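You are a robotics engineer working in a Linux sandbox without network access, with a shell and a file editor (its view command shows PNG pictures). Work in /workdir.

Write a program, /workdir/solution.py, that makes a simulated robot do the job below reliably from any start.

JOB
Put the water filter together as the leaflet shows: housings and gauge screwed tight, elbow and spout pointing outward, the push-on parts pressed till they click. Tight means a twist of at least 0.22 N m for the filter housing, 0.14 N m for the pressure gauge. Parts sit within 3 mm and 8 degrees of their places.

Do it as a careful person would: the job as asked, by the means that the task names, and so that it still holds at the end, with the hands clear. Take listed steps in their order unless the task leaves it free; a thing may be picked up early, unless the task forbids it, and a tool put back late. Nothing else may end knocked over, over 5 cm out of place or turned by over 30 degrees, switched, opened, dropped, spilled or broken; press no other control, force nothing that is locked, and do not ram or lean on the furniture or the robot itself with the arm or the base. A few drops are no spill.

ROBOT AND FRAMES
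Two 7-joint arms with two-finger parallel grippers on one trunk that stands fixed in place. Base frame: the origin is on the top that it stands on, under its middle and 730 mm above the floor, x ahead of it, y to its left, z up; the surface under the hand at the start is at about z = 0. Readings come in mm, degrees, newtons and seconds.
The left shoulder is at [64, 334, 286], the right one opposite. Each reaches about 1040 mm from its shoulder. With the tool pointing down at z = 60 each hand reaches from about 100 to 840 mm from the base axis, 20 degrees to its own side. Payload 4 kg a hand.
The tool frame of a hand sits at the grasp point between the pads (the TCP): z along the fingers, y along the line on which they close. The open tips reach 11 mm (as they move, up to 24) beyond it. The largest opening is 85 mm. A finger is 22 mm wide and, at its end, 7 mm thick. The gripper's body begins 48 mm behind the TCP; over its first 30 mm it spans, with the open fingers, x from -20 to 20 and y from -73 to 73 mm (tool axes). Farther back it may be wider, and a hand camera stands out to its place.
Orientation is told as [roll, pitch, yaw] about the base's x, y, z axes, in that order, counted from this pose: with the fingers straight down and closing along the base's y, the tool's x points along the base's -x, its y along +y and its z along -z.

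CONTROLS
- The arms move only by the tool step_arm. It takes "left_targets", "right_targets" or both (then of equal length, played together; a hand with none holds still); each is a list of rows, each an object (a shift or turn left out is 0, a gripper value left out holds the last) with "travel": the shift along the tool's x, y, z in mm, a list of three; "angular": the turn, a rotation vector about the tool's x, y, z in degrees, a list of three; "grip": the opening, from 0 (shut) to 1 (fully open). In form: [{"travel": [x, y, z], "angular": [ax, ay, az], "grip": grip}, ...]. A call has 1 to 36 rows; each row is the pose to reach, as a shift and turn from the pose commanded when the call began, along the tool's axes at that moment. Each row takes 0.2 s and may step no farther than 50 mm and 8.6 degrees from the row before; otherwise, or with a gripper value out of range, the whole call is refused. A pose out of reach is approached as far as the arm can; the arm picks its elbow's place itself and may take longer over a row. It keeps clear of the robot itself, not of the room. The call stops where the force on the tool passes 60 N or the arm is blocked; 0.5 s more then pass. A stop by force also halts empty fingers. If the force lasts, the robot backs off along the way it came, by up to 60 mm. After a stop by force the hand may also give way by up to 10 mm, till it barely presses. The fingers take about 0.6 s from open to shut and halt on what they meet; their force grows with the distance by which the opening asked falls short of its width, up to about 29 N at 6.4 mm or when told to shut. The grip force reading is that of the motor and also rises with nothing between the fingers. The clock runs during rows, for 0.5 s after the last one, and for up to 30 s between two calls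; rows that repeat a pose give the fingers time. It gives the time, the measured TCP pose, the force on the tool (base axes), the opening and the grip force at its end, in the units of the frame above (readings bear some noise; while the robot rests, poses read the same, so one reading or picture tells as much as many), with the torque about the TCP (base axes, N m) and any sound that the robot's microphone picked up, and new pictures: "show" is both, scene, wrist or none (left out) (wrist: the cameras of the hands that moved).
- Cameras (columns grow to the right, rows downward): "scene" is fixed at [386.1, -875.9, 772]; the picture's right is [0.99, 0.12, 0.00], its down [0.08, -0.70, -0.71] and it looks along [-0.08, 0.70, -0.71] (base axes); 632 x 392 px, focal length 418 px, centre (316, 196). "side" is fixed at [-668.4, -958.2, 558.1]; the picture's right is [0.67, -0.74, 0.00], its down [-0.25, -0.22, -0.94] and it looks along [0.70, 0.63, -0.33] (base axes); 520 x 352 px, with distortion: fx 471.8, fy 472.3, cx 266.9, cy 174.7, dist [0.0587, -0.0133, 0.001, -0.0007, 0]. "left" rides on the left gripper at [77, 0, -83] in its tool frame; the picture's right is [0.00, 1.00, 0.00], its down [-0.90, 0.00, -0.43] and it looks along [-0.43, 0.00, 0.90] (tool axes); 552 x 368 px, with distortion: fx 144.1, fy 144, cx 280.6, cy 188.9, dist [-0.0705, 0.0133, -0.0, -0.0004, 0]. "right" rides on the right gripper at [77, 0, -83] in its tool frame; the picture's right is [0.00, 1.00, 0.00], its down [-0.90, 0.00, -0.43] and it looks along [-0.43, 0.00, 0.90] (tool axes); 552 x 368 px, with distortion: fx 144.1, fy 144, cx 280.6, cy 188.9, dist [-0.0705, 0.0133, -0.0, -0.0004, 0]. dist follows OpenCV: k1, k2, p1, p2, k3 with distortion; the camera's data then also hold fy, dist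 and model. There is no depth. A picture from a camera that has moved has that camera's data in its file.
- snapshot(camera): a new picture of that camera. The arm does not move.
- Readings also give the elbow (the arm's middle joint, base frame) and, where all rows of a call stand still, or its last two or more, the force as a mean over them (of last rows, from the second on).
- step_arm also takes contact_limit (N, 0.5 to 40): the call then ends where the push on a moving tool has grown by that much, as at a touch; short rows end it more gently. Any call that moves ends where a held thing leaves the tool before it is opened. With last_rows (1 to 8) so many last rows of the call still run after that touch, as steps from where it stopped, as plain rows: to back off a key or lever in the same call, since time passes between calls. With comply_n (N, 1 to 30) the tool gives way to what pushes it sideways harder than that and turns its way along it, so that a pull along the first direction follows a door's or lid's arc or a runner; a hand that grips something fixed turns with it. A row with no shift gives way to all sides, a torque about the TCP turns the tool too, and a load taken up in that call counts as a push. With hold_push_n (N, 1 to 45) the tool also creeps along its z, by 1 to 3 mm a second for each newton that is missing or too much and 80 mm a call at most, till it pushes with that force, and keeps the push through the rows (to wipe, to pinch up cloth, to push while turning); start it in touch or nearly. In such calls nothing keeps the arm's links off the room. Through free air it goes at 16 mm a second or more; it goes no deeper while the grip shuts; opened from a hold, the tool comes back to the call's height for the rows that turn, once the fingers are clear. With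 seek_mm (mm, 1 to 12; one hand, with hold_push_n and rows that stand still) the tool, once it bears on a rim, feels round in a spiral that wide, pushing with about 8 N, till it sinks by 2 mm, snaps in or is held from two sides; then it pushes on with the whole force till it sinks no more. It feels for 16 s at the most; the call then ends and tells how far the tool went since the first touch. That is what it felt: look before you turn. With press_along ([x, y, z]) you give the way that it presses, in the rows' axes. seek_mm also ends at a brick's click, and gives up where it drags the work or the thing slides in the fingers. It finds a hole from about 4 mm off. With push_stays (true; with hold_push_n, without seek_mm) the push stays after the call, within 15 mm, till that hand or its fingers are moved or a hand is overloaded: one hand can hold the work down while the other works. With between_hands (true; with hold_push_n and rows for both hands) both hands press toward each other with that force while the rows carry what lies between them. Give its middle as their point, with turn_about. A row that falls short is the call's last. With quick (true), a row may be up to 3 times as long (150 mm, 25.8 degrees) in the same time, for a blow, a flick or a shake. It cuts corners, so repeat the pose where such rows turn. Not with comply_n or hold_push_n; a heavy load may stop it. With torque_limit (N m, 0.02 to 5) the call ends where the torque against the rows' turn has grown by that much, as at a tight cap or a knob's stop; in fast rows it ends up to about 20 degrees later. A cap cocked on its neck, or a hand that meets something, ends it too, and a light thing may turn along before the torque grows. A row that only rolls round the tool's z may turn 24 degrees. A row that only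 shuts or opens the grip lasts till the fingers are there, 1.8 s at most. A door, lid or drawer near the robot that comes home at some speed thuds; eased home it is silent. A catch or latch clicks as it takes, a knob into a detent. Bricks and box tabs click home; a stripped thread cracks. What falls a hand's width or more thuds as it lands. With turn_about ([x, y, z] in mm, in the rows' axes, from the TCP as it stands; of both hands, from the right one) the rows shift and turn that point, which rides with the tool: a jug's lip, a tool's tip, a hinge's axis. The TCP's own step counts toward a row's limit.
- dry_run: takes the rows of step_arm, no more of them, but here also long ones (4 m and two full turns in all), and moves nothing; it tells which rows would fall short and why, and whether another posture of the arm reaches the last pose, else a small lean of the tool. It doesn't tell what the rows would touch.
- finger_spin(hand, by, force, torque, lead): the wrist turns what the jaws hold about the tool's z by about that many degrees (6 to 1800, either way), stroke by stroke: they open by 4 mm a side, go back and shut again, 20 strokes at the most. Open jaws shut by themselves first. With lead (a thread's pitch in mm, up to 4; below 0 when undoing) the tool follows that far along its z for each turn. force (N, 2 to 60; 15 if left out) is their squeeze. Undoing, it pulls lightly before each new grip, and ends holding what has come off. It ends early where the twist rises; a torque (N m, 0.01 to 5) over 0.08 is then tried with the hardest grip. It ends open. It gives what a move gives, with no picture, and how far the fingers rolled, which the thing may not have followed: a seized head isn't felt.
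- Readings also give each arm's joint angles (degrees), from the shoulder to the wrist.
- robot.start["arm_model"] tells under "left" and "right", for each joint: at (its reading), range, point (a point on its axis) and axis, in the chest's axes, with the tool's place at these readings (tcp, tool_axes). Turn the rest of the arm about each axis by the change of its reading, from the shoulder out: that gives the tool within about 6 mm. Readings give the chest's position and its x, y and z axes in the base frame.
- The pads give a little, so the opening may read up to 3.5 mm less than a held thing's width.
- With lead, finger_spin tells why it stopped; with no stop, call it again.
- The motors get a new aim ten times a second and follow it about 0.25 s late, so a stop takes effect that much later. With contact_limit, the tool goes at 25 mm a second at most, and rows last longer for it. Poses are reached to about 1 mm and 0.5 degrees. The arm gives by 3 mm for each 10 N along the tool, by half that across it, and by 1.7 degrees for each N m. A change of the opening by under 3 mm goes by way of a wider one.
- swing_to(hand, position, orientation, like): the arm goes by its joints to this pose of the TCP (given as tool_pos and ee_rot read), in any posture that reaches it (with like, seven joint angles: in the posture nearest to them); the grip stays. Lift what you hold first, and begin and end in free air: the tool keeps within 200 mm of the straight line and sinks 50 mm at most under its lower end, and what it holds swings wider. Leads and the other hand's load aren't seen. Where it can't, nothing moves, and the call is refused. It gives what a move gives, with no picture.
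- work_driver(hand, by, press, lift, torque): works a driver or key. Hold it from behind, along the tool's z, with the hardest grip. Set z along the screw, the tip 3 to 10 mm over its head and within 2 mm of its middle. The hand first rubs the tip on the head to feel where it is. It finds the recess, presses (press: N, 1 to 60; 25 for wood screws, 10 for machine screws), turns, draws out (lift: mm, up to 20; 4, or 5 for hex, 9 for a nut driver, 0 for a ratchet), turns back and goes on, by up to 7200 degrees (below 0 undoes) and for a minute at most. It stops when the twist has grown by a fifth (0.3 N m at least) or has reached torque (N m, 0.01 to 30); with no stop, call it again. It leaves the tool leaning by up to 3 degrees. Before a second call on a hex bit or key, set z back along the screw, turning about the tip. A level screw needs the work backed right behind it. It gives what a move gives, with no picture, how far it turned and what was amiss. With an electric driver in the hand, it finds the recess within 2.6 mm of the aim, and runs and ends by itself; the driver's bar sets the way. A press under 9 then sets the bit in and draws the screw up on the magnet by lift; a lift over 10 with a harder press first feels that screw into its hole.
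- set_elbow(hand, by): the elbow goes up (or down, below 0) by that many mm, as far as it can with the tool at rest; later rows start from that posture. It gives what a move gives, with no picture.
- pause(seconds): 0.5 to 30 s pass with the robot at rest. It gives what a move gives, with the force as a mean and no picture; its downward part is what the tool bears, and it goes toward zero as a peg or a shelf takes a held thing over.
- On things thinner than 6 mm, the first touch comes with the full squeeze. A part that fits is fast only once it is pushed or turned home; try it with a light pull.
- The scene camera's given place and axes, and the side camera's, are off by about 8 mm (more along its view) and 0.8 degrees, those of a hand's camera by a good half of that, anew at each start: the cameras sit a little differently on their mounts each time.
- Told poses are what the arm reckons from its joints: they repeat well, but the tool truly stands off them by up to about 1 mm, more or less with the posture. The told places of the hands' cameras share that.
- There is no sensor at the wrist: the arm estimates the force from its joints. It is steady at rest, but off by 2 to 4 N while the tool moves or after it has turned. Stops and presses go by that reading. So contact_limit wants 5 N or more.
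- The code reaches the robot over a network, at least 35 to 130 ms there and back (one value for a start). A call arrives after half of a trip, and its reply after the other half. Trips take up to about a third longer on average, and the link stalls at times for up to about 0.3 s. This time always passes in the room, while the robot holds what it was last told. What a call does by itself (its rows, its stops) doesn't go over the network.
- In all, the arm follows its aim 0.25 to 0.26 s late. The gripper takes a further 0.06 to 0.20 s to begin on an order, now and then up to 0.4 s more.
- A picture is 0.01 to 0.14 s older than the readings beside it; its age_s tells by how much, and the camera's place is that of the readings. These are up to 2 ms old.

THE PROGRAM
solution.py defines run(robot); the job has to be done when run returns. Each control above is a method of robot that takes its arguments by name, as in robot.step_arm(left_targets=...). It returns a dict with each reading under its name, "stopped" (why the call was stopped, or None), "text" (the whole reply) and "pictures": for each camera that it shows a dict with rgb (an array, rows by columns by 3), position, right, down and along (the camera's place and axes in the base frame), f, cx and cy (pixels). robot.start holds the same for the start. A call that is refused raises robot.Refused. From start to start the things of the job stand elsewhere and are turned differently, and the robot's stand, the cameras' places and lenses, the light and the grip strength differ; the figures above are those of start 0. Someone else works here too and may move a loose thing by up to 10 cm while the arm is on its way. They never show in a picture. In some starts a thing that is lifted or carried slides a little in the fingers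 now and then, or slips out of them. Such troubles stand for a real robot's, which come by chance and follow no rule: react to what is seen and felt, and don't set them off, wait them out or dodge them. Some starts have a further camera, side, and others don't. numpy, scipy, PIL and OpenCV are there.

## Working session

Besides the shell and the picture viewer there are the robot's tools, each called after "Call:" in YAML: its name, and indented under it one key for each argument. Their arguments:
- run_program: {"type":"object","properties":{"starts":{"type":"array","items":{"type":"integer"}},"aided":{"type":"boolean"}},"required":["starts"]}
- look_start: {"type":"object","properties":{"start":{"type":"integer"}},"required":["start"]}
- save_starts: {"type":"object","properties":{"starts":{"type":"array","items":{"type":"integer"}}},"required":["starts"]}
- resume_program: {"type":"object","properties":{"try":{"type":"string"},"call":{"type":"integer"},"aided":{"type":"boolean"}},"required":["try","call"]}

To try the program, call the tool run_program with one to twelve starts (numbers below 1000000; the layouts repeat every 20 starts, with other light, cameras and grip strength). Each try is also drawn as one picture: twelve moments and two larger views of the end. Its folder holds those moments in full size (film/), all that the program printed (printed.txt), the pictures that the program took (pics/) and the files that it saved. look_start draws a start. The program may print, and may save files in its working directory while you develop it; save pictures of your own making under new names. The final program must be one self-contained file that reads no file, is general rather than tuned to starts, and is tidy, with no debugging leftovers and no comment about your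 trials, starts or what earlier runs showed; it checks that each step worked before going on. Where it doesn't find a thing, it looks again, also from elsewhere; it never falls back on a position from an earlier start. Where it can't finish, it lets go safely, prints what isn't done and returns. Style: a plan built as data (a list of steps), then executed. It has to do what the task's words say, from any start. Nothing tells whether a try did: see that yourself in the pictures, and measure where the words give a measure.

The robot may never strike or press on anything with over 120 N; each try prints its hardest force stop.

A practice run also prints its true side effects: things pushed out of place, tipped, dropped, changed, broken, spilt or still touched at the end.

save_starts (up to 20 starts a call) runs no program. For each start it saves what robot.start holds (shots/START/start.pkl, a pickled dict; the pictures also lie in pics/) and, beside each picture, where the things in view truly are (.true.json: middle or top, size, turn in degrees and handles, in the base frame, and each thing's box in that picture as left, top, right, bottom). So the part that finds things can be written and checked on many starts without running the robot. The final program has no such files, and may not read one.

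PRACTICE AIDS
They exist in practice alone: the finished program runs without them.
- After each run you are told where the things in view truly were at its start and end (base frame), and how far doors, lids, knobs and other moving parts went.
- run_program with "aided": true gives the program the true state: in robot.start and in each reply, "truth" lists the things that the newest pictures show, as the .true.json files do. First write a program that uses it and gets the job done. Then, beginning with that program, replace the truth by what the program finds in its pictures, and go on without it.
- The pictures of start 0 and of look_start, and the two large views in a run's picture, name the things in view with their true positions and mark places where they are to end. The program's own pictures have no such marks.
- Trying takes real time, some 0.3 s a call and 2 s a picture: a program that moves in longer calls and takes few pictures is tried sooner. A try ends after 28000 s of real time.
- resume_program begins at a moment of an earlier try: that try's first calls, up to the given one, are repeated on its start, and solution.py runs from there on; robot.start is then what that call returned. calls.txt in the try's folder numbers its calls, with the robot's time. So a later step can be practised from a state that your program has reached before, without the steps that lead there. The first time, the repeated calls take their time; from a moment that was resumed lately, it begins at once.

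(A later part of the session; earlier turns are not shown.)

View /tmp/g.png

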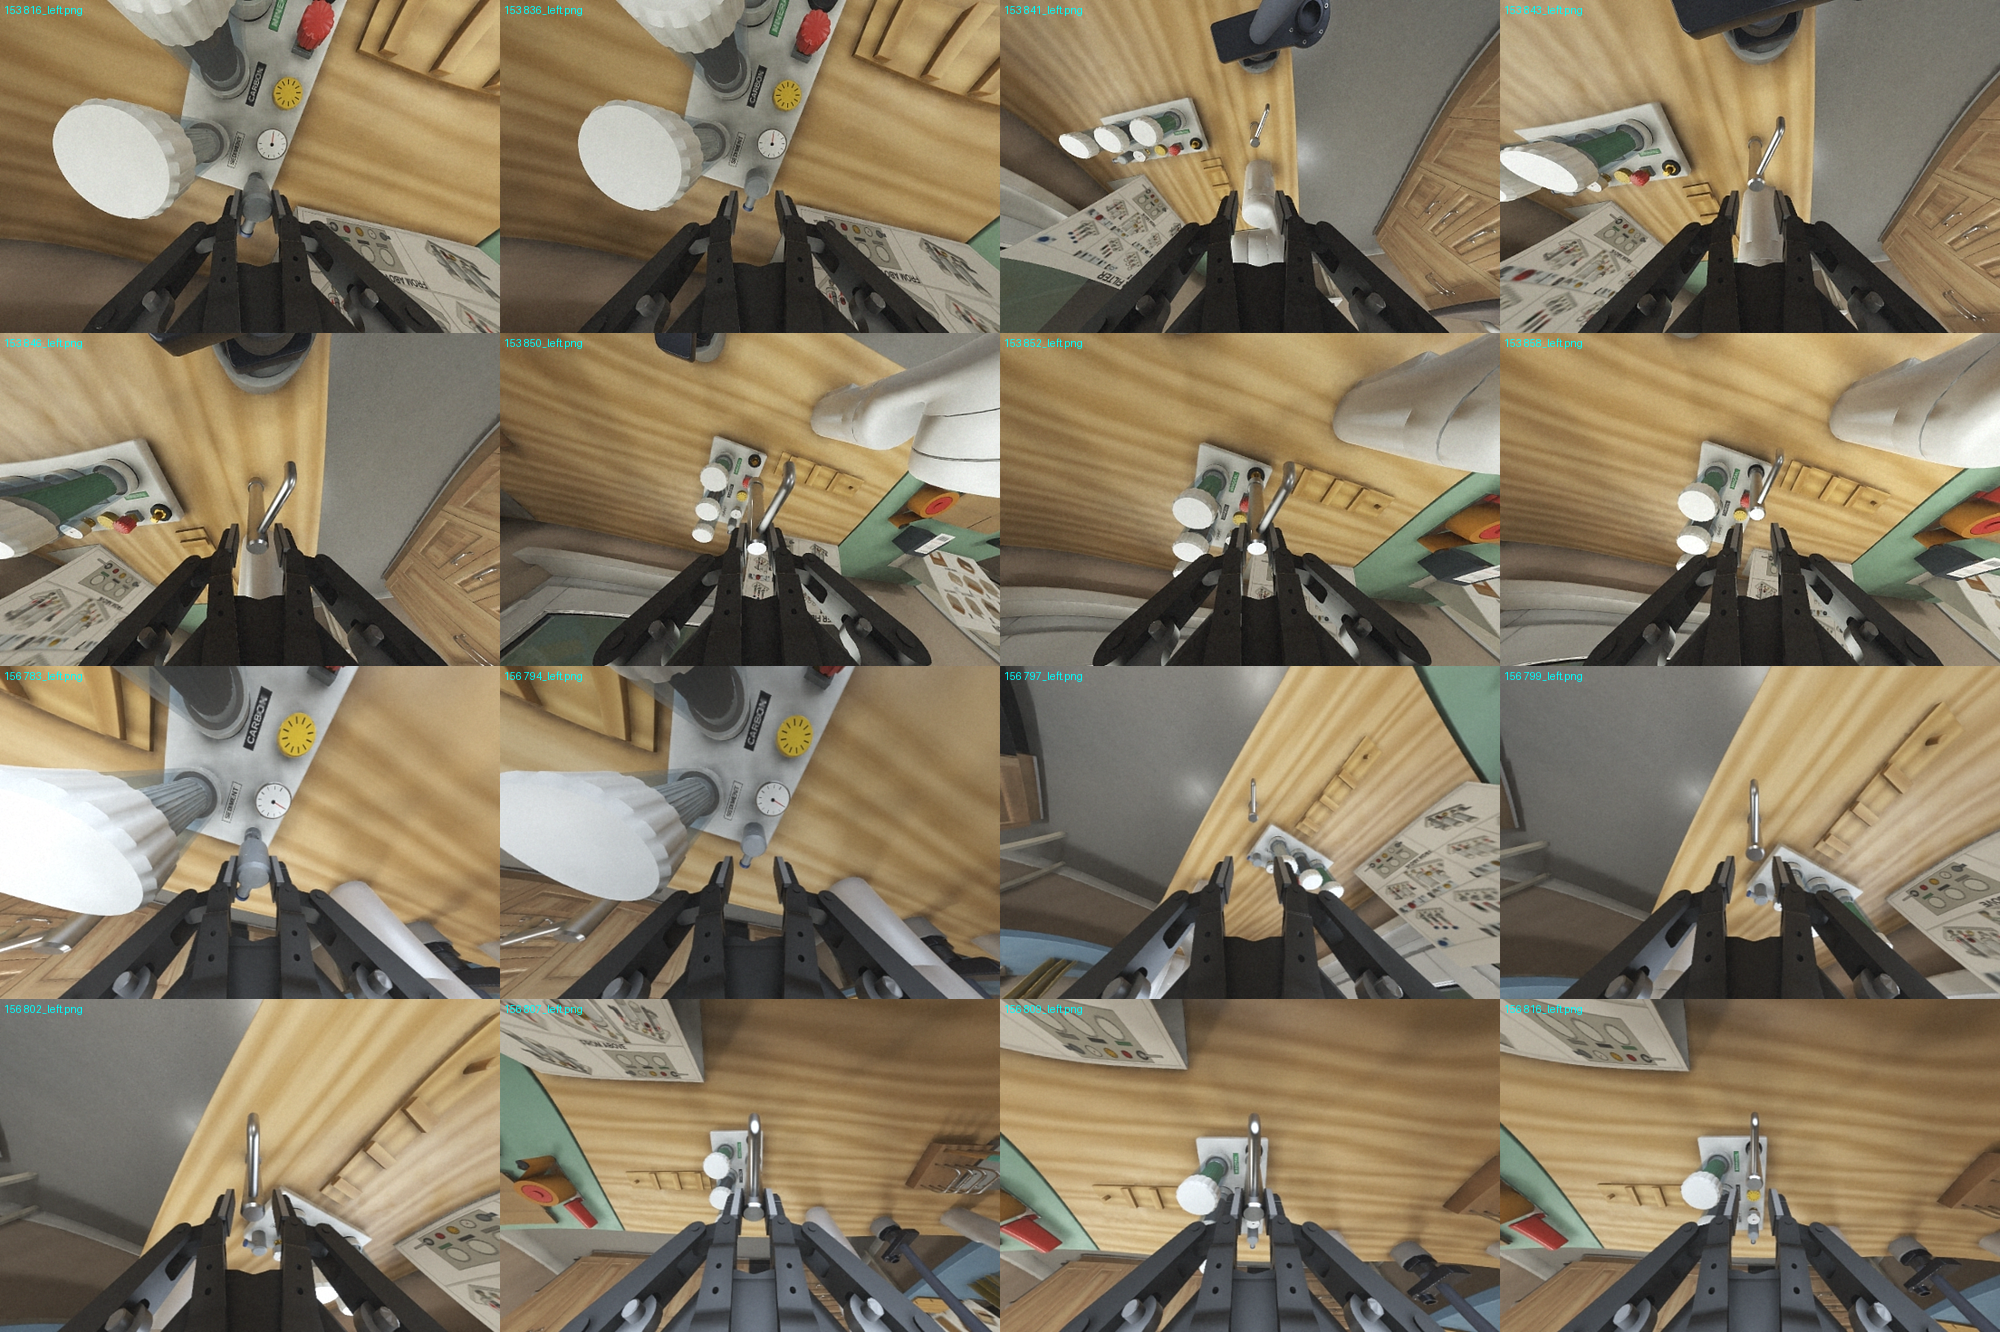

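View /tmp/a152.png

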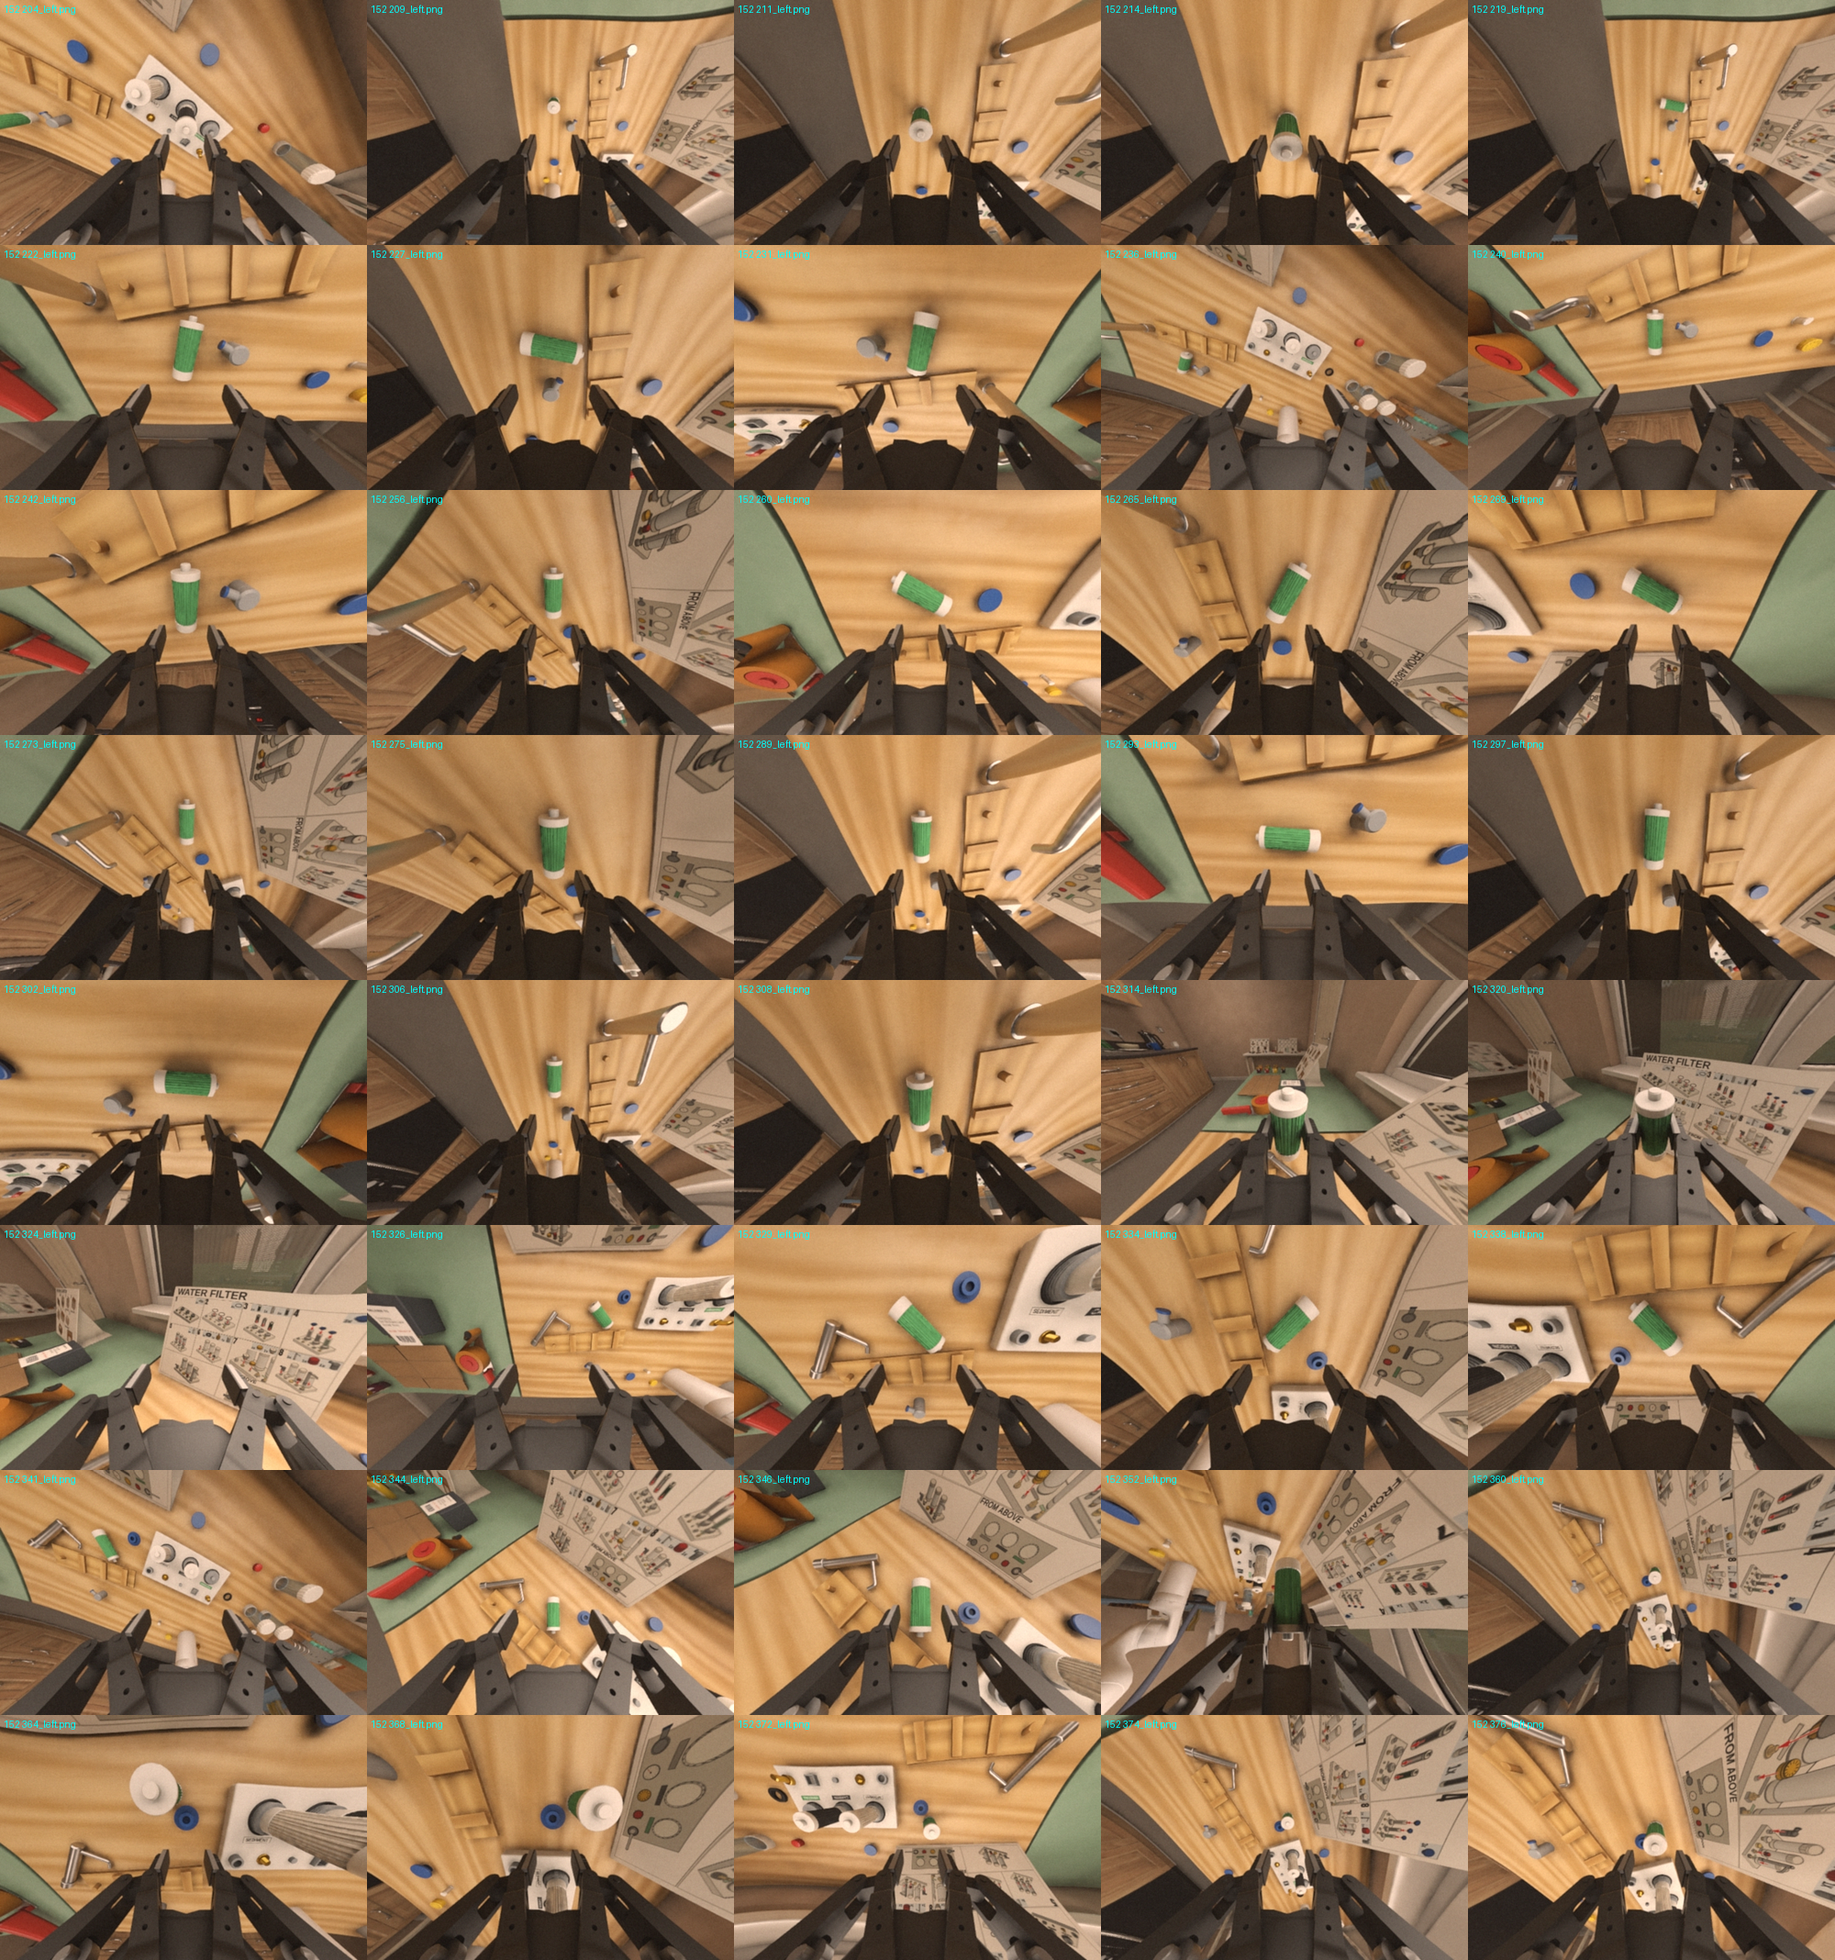

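View /tmp/b152.png

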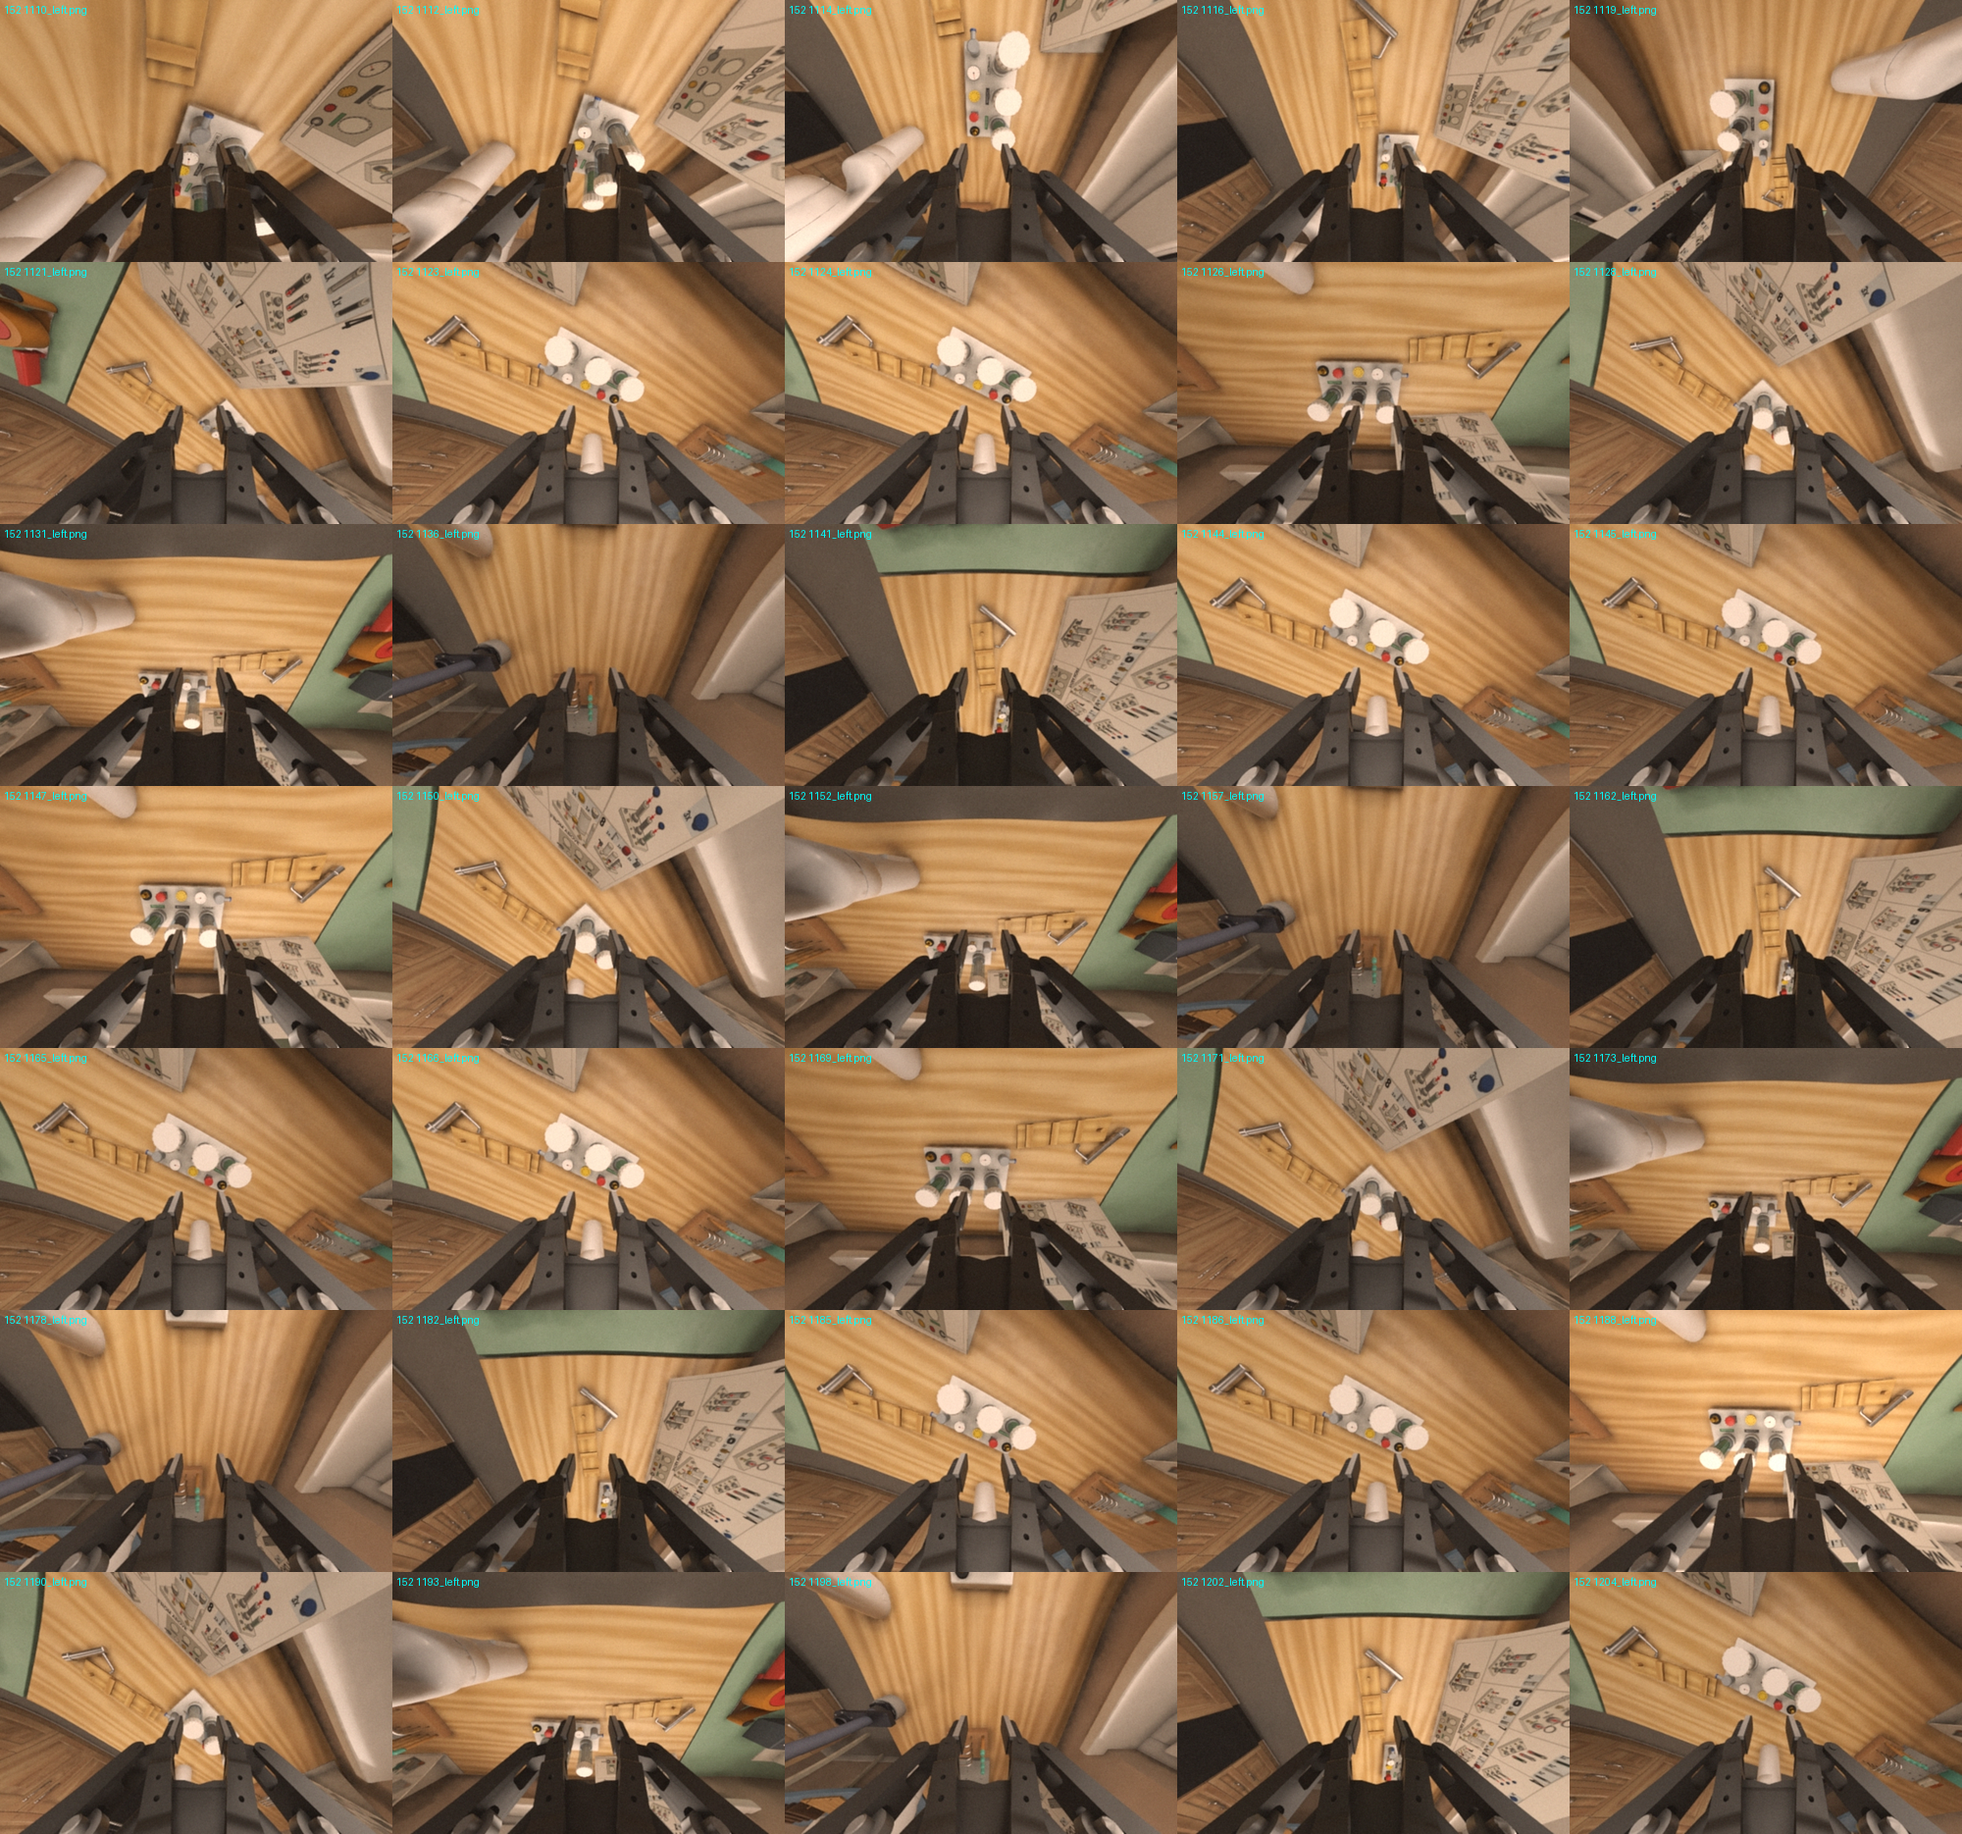

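```bash
cd /workdir; cp solution.py solution_039.py; cp -r src src_2340; cat src/70_bench.py
```

```text
# ---------------------------------------------------------------- what is on the table

class Bench:
    """Keeps track of the base and the parts."""

    def __init__(self, robot):
        self.robot = robot
        self.hands = [Hand(robot, "left"), Hand(robot, "right")]
        self.sighted = []       # the hands whose cameras are calibrated
        self.table = Table()
        self.base = None
        self.loose, self.rack, self.done = [], [], []
        self.felt = []          # things that the hands have met unseen
        self.places = []        # where the parts stood at first

    def parts(self):
        return self.loose + [Part(step.kind, step.pose(self.base)) for step in self.done]

    def to_do(self):
        return [step for step in PLAN if step not in self.done]

    def missing(self):
        known = self.parts() + [hand.held for hand in self.hands if hand.held]
        return Counter(step.kind for step in PLAN) - Counter(part.kind for part in known)

    def plate(self):
        return Block((-140, -75, 0), (140, 75, PLATE), self.base)

    def fittings(self):
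        return [Cylinder(23 if port in STATIONS else 14, 0, 55, self.base @ shift(*port))
                for port in (*STATIONS, INLET, PRESSURE, MONTH, FLOW, OUTLET)]

    def obstacles(self, part):
        """What stands around a part, leaving out what it goes on."""
        shapes = [shape for other in self.parts() if other is not part for shape in other.bulk()] + self.fittings()
        shapes = [shape for shape in shapes if apart(shape.place, part.pose) > 5]
        beside_plate = part.pose[2, 3] < PLATE - 3 or part.lying()
        return shapes + FIXTURES + self.rack + self.felt + [self.plate()] * int(beside_plate)

    def screens(self, part=None):
        """What may stand in the way of a view of a part, or of the base."""
        tall = [other for other in self.parts()
                if other.kind.height > 10 and not (part and apart(other.pose, part.pose) < 5)]
        return [(FIXTURES + [shape for other in tall for shape in other.bulk()], np.eye(4))]

    def unknown(self, shapes, fringe=130):
        """A test for points in space that has not been seen to be free, apart from that near some shapes.

        Wooden things pass for the table, so nothing beyond a fringe round the work counts as seen.
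        """
        heights = self.table.heights * (self.table.clearance(shapes + [self.plate()]) > 20)
        heights = ndimage.grey_dilation(ndimage.grey_opening(heights, 2), 3)
        heights[ndimage.distance_transform_edt(~self.area()) * Table.CELL > fringe] = Table.UNKNOWN
        return lambda points: np.minimum(points[:, 2], Table.UNKNOWN - 1) < self.table.at(heights, points)

    def approaches(self, part, play, turning=False, grasps=None):
        grasps, obstacles = grasps or grasps_for(part, self.sighted), self.obstacles(part)
        return approaches(part, grasps, obstacles, self.unknown(obstacles + part.bulk()), play, turning)

    def area(self):
        """The cells between the base and the parts; the leaflet and the wall stand outside them."""
        corners = carry(self.base, lattice((-160, 160), (-100, 100), [0]).reshape(-1, 3))
        return self.table.hull([*corners, *self.places, *(part.pose[:3, 3] for part in self.loose)])

    def send(self, hand, goal):
        """Long ways lead over the base, so that they cut no corner of what stands around."""
        for other in self.hands:
            if other is not hand:
                other.park()
        hand.rise()
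        if not hand.parked() and min(apart(*ends) for ends in combinations((hand.pose, self.base, goal), 2)) > 200:
            height, roll = max(hand.pose[2, 3], goal[2, 3]) + 10, hand.stance(goal)[2]
            hand.travel(self.above(hand, self.base[:3, 3], height, roll))
        hand.travel(goal)

    def lookouts(self, hand, height):
        """The cells above which a hand can hover with any roll."""
        wrists = self.table.grid + hand.wrist(tool_pose(height * UP, 0))
        return ((self.table.distance(hand.shoulder) > 230) & (np.linalg.norm(wrists, axis=2) < LONGEST_SPAN - 25)
                & (hand.passes(wrists) > 190) & (self.table.distance((-40, 0)) > 180) & (self.table.grid[..., 0] > 0))

    def above(self, hand, point, height, roll):
        """The pose nearest to a point at which a hand can hover."""
        away = np.where(self.lookouts(hand, height), self.table.distance(point), np.inf)
        bearing, out, *_ = hand.stance(tool_pose(self.table.grid.reshape(-1, 3)[away.argmin()], 0))
        return hand.spot(bearing, out, height, roll)

    def set_up(self):
        """Finds the base, calibrates the hands' cameras on it, and then finds the parts."""
        pictures = self.robot.start["pictures"]
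        views = [hand.view(pictures[hand.side]) for hand in self.hands]
        for attempt in self.base_views(views):
            self.base = find_base(attempt)
            if self.base is not None:
                break
        else:
            raise Trouble("the filter base was not found")
        for hand in sorted(self.hands, key=lambda hand: -apart(shift(*hand.shoulder), self.base)):
            views += self.calibrate(hand)
        if not self.sighted:
            raise Trouble("the hands' cameras could not be calibrated")
        views = [view for view in views if view.camera.white is not None]
        self.survey(views)
        for kind in self.missing().elements():
            self.search(kind, views, [self.base], 600)
        self.places = [part.pose[:3, 3] for part in self.loose]

    def base_views(self, first):
        """Views in which to look for the base, from further places as they are asked for."""
        yield first
        fixed = [picture for name, picture in self.robot.start["pictures"].items() if name in ("scene", "side")]
        yield [View(picture, Camera(picture)) for picture in fixed]
        for bearing, hand in product((-35, 10, 55), self.hands):
            self.send(hand, hand.spot(bearing * np.sign(hand.shoulder[1]), 320, 340, 0))
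            yield [hand.look()]

    def calibrate(self, hand):
        views = []
        aside = np.cross(UP, unit(self.base[:3, 3] - hand.shoulder * (1, 1, 0)))
        sense = np.copysign(1, hand.stance(hand.pose)[2])
        for roll, offset in ((110, 60), (0, -100), (-110, 60)):
            self.send(hand, self.above(hand, self.base[:3, 3] + offset * aside, CLEAR_HEIGHT + 17, sense * roll))
            views.append(hand.look())
        base, support = calibrate(hand.camera, views, self.base)
        if support > 0.45:
            self.base = base
            self.sighted.append(hand)
            learn_colours(views, base)
        return views

    def vacant(self, kind, level, room, fringe=3):
        """A test for places on the base, or on the table and a fringe of cells, that have this much room.

        Far smaller parts don't count: they are not mistaken for that kind, and it may have pushed them aside.
        """
        top = ndimage.maximum_filter(self.table.margin() > 0, 1 + 2 * fringe) | self.area()
        taken = FIXTURES + [shape for part in self.parts() for shape in part.footprint()
                            if 2 * max(part.kind.height, part.kind.width) > kind.height]
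        if level == PLATE:
            top, taken = self.table.clearance([self.plate()]) == 0, taken + self.fittings()
        else:
            taken.append(self.plate())
        return lambda places: self.table.at(top, places) & (clearance(taken, places * (1, 1, 0)) > room)

    def recognise(self, views, sure):
        """Adds the missing parts of which the views are that sure that they stand on the table or the rack."""
        for kind in KINDS:
            found = []
            for level in ([RACK_TOP] * (kind is RING) + [0]) * (kind in self.missing()):
                found += sightings(views, kind, level, self.vacant(kind, level, kind.radius - 4), self.screens())
            for belief, pose in sorted(found, key=lambda sighting: -sighting[0]):
                if belief > sure and self.missing()[kind] and all(apart(pose, part.pose) > 20 for part in self.loose):
                    self.loose.append(Part(kind, pose))
        rings = [part.pose for part in self.loose if part.kind is RING and part.pose[2, 3] > RACK_TOP / 2]
        if len(rings) > 1:
            along = np.degrees(np.arctan2(*(rings[1] - rings[0])[1::-1, 3]))
            self.rack = [Block((-10, -32, -RACK_TOP), (10, 32, 0), shift(*ring[:3, 3]) @ turn(z=along))
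                         for ring in rings]

    def look_further(self, views, centres, radius, level):
        """Adds the view that shows most of what the others don't, around some poses and at that level."""
        table, height, options = self.table, 230 + 0.7 * level, []
        away = np.min([table.distance(centre[:3, 3]) for centre in centres], 0)
        wanted = np.clip((radius + 100 - away) / 250, 0, 1) * (table.margin() > 0)
        wanted = wanted * np.exp(-1.5 * sum(table.sight(view, level, 1.3) for view in views))
        safe = self.area() & (table.margin() > 60)
        for yaw in range(0, 360, 45):
            eye = carry(turn(z=yaw), self.hands[0].camera.mount[:3, 3])
            offsets = (lattice(*[range(-400, 401, table.CELL)] * 2, [0])[:, :, 0] - eye) @ turn(z=yaw)[:3, :2]
            field = np.exp(-((offsets / (0.5, 0.9) / (height - eye[2] - level)) ** 2).sum(2))
            gain = cv2.filter2D(wanted, -1, field) * safe
            for view in views:
                gain *= np.clip(table.distance(view.pose[:3, 3] - eye) / 100, 0.1, 1)
            for hand in self.sighted:
                outward = unit((table.grid - hand.shoulder)[..., :2]) @ unit(eye[:2])
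                own = gain * self.lookouts(hand, height) * (outward > -0.85) * (0.6 if hand.parked() else 1)
                options.append((own.max(), hand, tool_pose(table.grid.reshape(-1, 3)[own.argmax()] + height * UP, yaw)))
        gain, hand, pose = max(options, key=lambda option: option[0])
        if gain <= 0:
            raise Trouble("there is no place to look from")
        self.send(hand, pose)
        views.append(hand.look())
        table.take_in(views[-1])

    def survey(self, views):
        """Looks over the table from ever new places for the parts that stand on it."""
        for view in views:
            self.table.take_in(view)
        for sure in np.linspace(0.34, 0.28, 8):
            self.loose = []
            self.recognise(views, sure)
            if not self.missing():
                return
            self.look_further(views, [self.base], 600, max(kind.height for kind in self.missing()))

    def close_views(self, part):
        """Views of a part from several sides, from as low as the things around it allow."""
        obstacles, place, options, views = self.obstacles(part) + part.bulk(), part.middle(), [], []
        unknown = self.unknown(obstacles, 220)
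        for hand, yaw, height in product(self.sighted, range(0, 360, 30), (75, 120, 190)):
            pose = tool_pose(place + height * UP, yaw) @ shift(-35)
            high = shift(z=max(CLEAR_HEIGHT + 25 - pose[2, 3], 0)) @ pose
            points = carry(pose, hand_points(round(hand.width)))
            room = min(clearance(obstacles, points).min(), clearance(COLUMNS, points).min() - 20)
            way = np.vstack([points, np.linspace(self.base[:3, 3], place, 60)]) + Table.UNKNOWN * UP
            blocked = hidden(self.obstacles(part), (pose @ hand.camera.mount)[:3, 3], place[None]).any()
            if hand.reaches(pose) and hand.reaches(high) and room > 15 and not (blocked or unknown(way).any()):
                options.append((height / 100 + 40 * unknown(points - 60 * UP).mean(), hand, high, pose))
        while options and len(views) < 3:
            cost, hand, high, pose = min(options, key=lambda option: option[0] + option[1].parked())
            if cost > 5:
                break
            options = [option for option in options if abs(wrap(heading(option[3]) - heading(pose))) > 75]
            self.send(hand, high)
            hand.move(pose)
            views.append(hand.look())
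        return views

    def guesses(self, kind, views):
        """Parts of a kind that the views seem to show, standing or not, as (belief, part) with the best first."""
        found, pale = [], (kind.flank or kind.face[0]) in ("white", "cream", "grey", "chrome")
        known = [*FIXTURES, self.plate(), *self.fittings(), *(shape for part in self.parts() for shape in part.bulk())]
        for level in [0] + [PLATE] * (not pale) + [RACK_TOP] * (kind is RING):
            vacant = self.vacant(kind, level, kind.radius - 6)
            for belief, pose in sightings(views, kind, level, vacant, self.screens()):
                if upside_down(views, kind, pose):
                    pose, _ = fit_lying(views, kind, pose @ shift(z=kind.height) @ turn(y=180), self.screens())
                found.append((belief, pose))
            if kind in BODIES:
                found += lying_sightings(views, kind, level, self.vacant(kind, level, 3, 0), self.screens(), known)
        return [(belief, Part(kind, pose)) for belief, pose in sorted(found, key=lambda guess: -guess[0])]

    def search(self, kind, views, centres, radius):
        """Looks for one part in ever wider circles, and takes a close look at whatever is like it.

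        The more of the table has been seen, the less sure the best find has to be.
        """
        checked, finds = [], []
        for count in range(14):
            guesses = self.guesses(kind, views)
            fresh = [guess for guess in guesses if all(np.linalg.norm(guess[1].middle() - old) > 30 for old in checked)]
            finds += [(belief - 0.1, part) for belief, part in guesses[:1] if (belief, part) not in fresh]
            likely = fresh and fresh[0][0] > 0.26 - 0.015 * count
            if likely:
                checked.append(fresh[0][1].middle())
                close = self.close_views(fresh[0][1])
                views += close
                finds += self.guesses(kind, close)[:1] if len(close) > 1 else []
            belief, part = max(finds, key=lambda find: find[0], default=(0, None))
            if belief > max(0.34 - 0.018 * count, 0.15):
                self.loose.append(part)
                return
            if not likely:
                self.look_further(views, centres, min(radius + 70 * count, 650), kind.height / 2)

    def find_missing(self):
        for kind in self.missing().elements():
            hand = min(self.sighted, key=Hand.parked)
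            self.search(kind, [hand.look()], np.linspace(hand.last_held, hand.pose, 5), 200)

    def gone(self, part, view):
        """Whether a view clearly shows that a part no longer stands where it stood."""
        match, weight = likeness(view, part.kind, part.pose[None, :3, 3], self.screens(part))
        return weight > 0.8 and match < 0.15 and self.spot(part, view) is None

    def intact(self, port, view):
        """Whether an open station still has its cartridge and cap; what has been knocked off is to be done again."""
        stack = [step for step in self.done if step.port == port and port in STATIONS]
        before = len(stack)
        while len(stack) in (2, 3) and self.gone(Part(stack[-1].kind, stack[-1].pose(self.base)), view):
            self.done.remove(stack.pop())
        return len(stack) == before

    def take_stock(self):
        """Looks for what has got lost, and for what that may have knocked off the base."""
        self.find_missing()
        hand = min(self.sighted, key=Hand.parked)
        self.send(hand, self.above(hand, self.base[:3, 3], 280, 0))
        view = hand.look()
        if self.follow_base(view, hand):
            for station in STATIONS:
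                self.intact(station, view)
        self.find_missing()

    def unchanged(self, view, around):
        """Whether the parts near a pose still stand where they stood; those that don't are found again."""
        near = [part for part in self.loose if apart(part.pose, around) < 200 and not part.lying()]
        gone = [part for part in near if self.gone(part, view)]
        if gone:
            self.find_again(gone, view)
        return not gone

    def find_again(self, parts, view):
        self.loose = [part for part in self.loose if part not in parts]
        for part in parts:
            self.search(part.kind, [view], [part.pose], 150)

    def spot(self, part, view, any_heading=True):
        """The pose at which a view shows a part, if that is near the last one."""
        kind, others = part.kind, self.screens(part)
        if part.lying():
            pose, support = fit_lying([view], kind, part.pose, others)
            return pose if support > 0.35 else None
        if kind.arm and any_heading:
            any_heading = view.shows(view.project(carry(part.pose, np.array([(kind.arm[2], 0, kind.arm[3])])))).all()
        if any_heading:
            pose, support = fit_standing([view], kind, part.pose, others)
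        else:
            spread = (4, 4, 0, 0, 0, 4 * bool(kind.period))
            pose, support = fit([view], kind.shapes, part.pose, spread, (3, 2, 2), others)
        match, _ = likeness(view, kind, pose[None, :3, 3], others)
        return pose if support > (0.3 if match > 0.15 else 0.5) else None

    def follow(self, part, view, any_heading=True):
        """Measures a part anew, if the view can show it; tells whether it is still about where it was."""
        if share_in_sight(view, part.kind.shapes, part.pose, self.screens(part)) < 0.3:
            return True
        pose = self.spot(part, view, any_heading)
        if pose is None:
            self.find_again([part], view)
            return False
        before = part.pose
        if part.kind is VALVE and not part.lying() and view.pose[2, 3] > 210:       # too far to tell its heading
            pose[:3, :3] = before[:3, :3]
        part.pose = min((pose @ turn(z=yaw) for yaw in range(0, 360, part.kind.period or 360)),
                        key=lambda turned: angle_between(before, turned))
        return apart(before, pose) < 6 and angle_between(before, part.pose) < 12

    def follow_base(self, view, hand):
        """Measures the base anew; tells whether it is still about where it was."""
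        others = self.screens() + ([(Part(hand.held.kind, hand.load()).bulk(), np.eye(4))] if hand.held else [])
        before = self.base
        pose, support = fit([view], BASE, before, (3, 3, 0, 0, 0, 1), others=others)
        for offset in ((0, 0), (-100, 100), (-100, -100), (100, 0)):
            if support < 0.36:
                self.send(hand, self.above(hand, before[:2, 3] + offset, 330, hand.stance(hand.pose)[2]))
                pose, support = spot_base(hand.look(), before)
        if support < 0.36:
            raise Trouble("the filter base is not where it was")
        self.base = upright(pose)
        return apart(before, pose) < 6 and abs(wrap(heading(pose) - heading(before))) < 3
```

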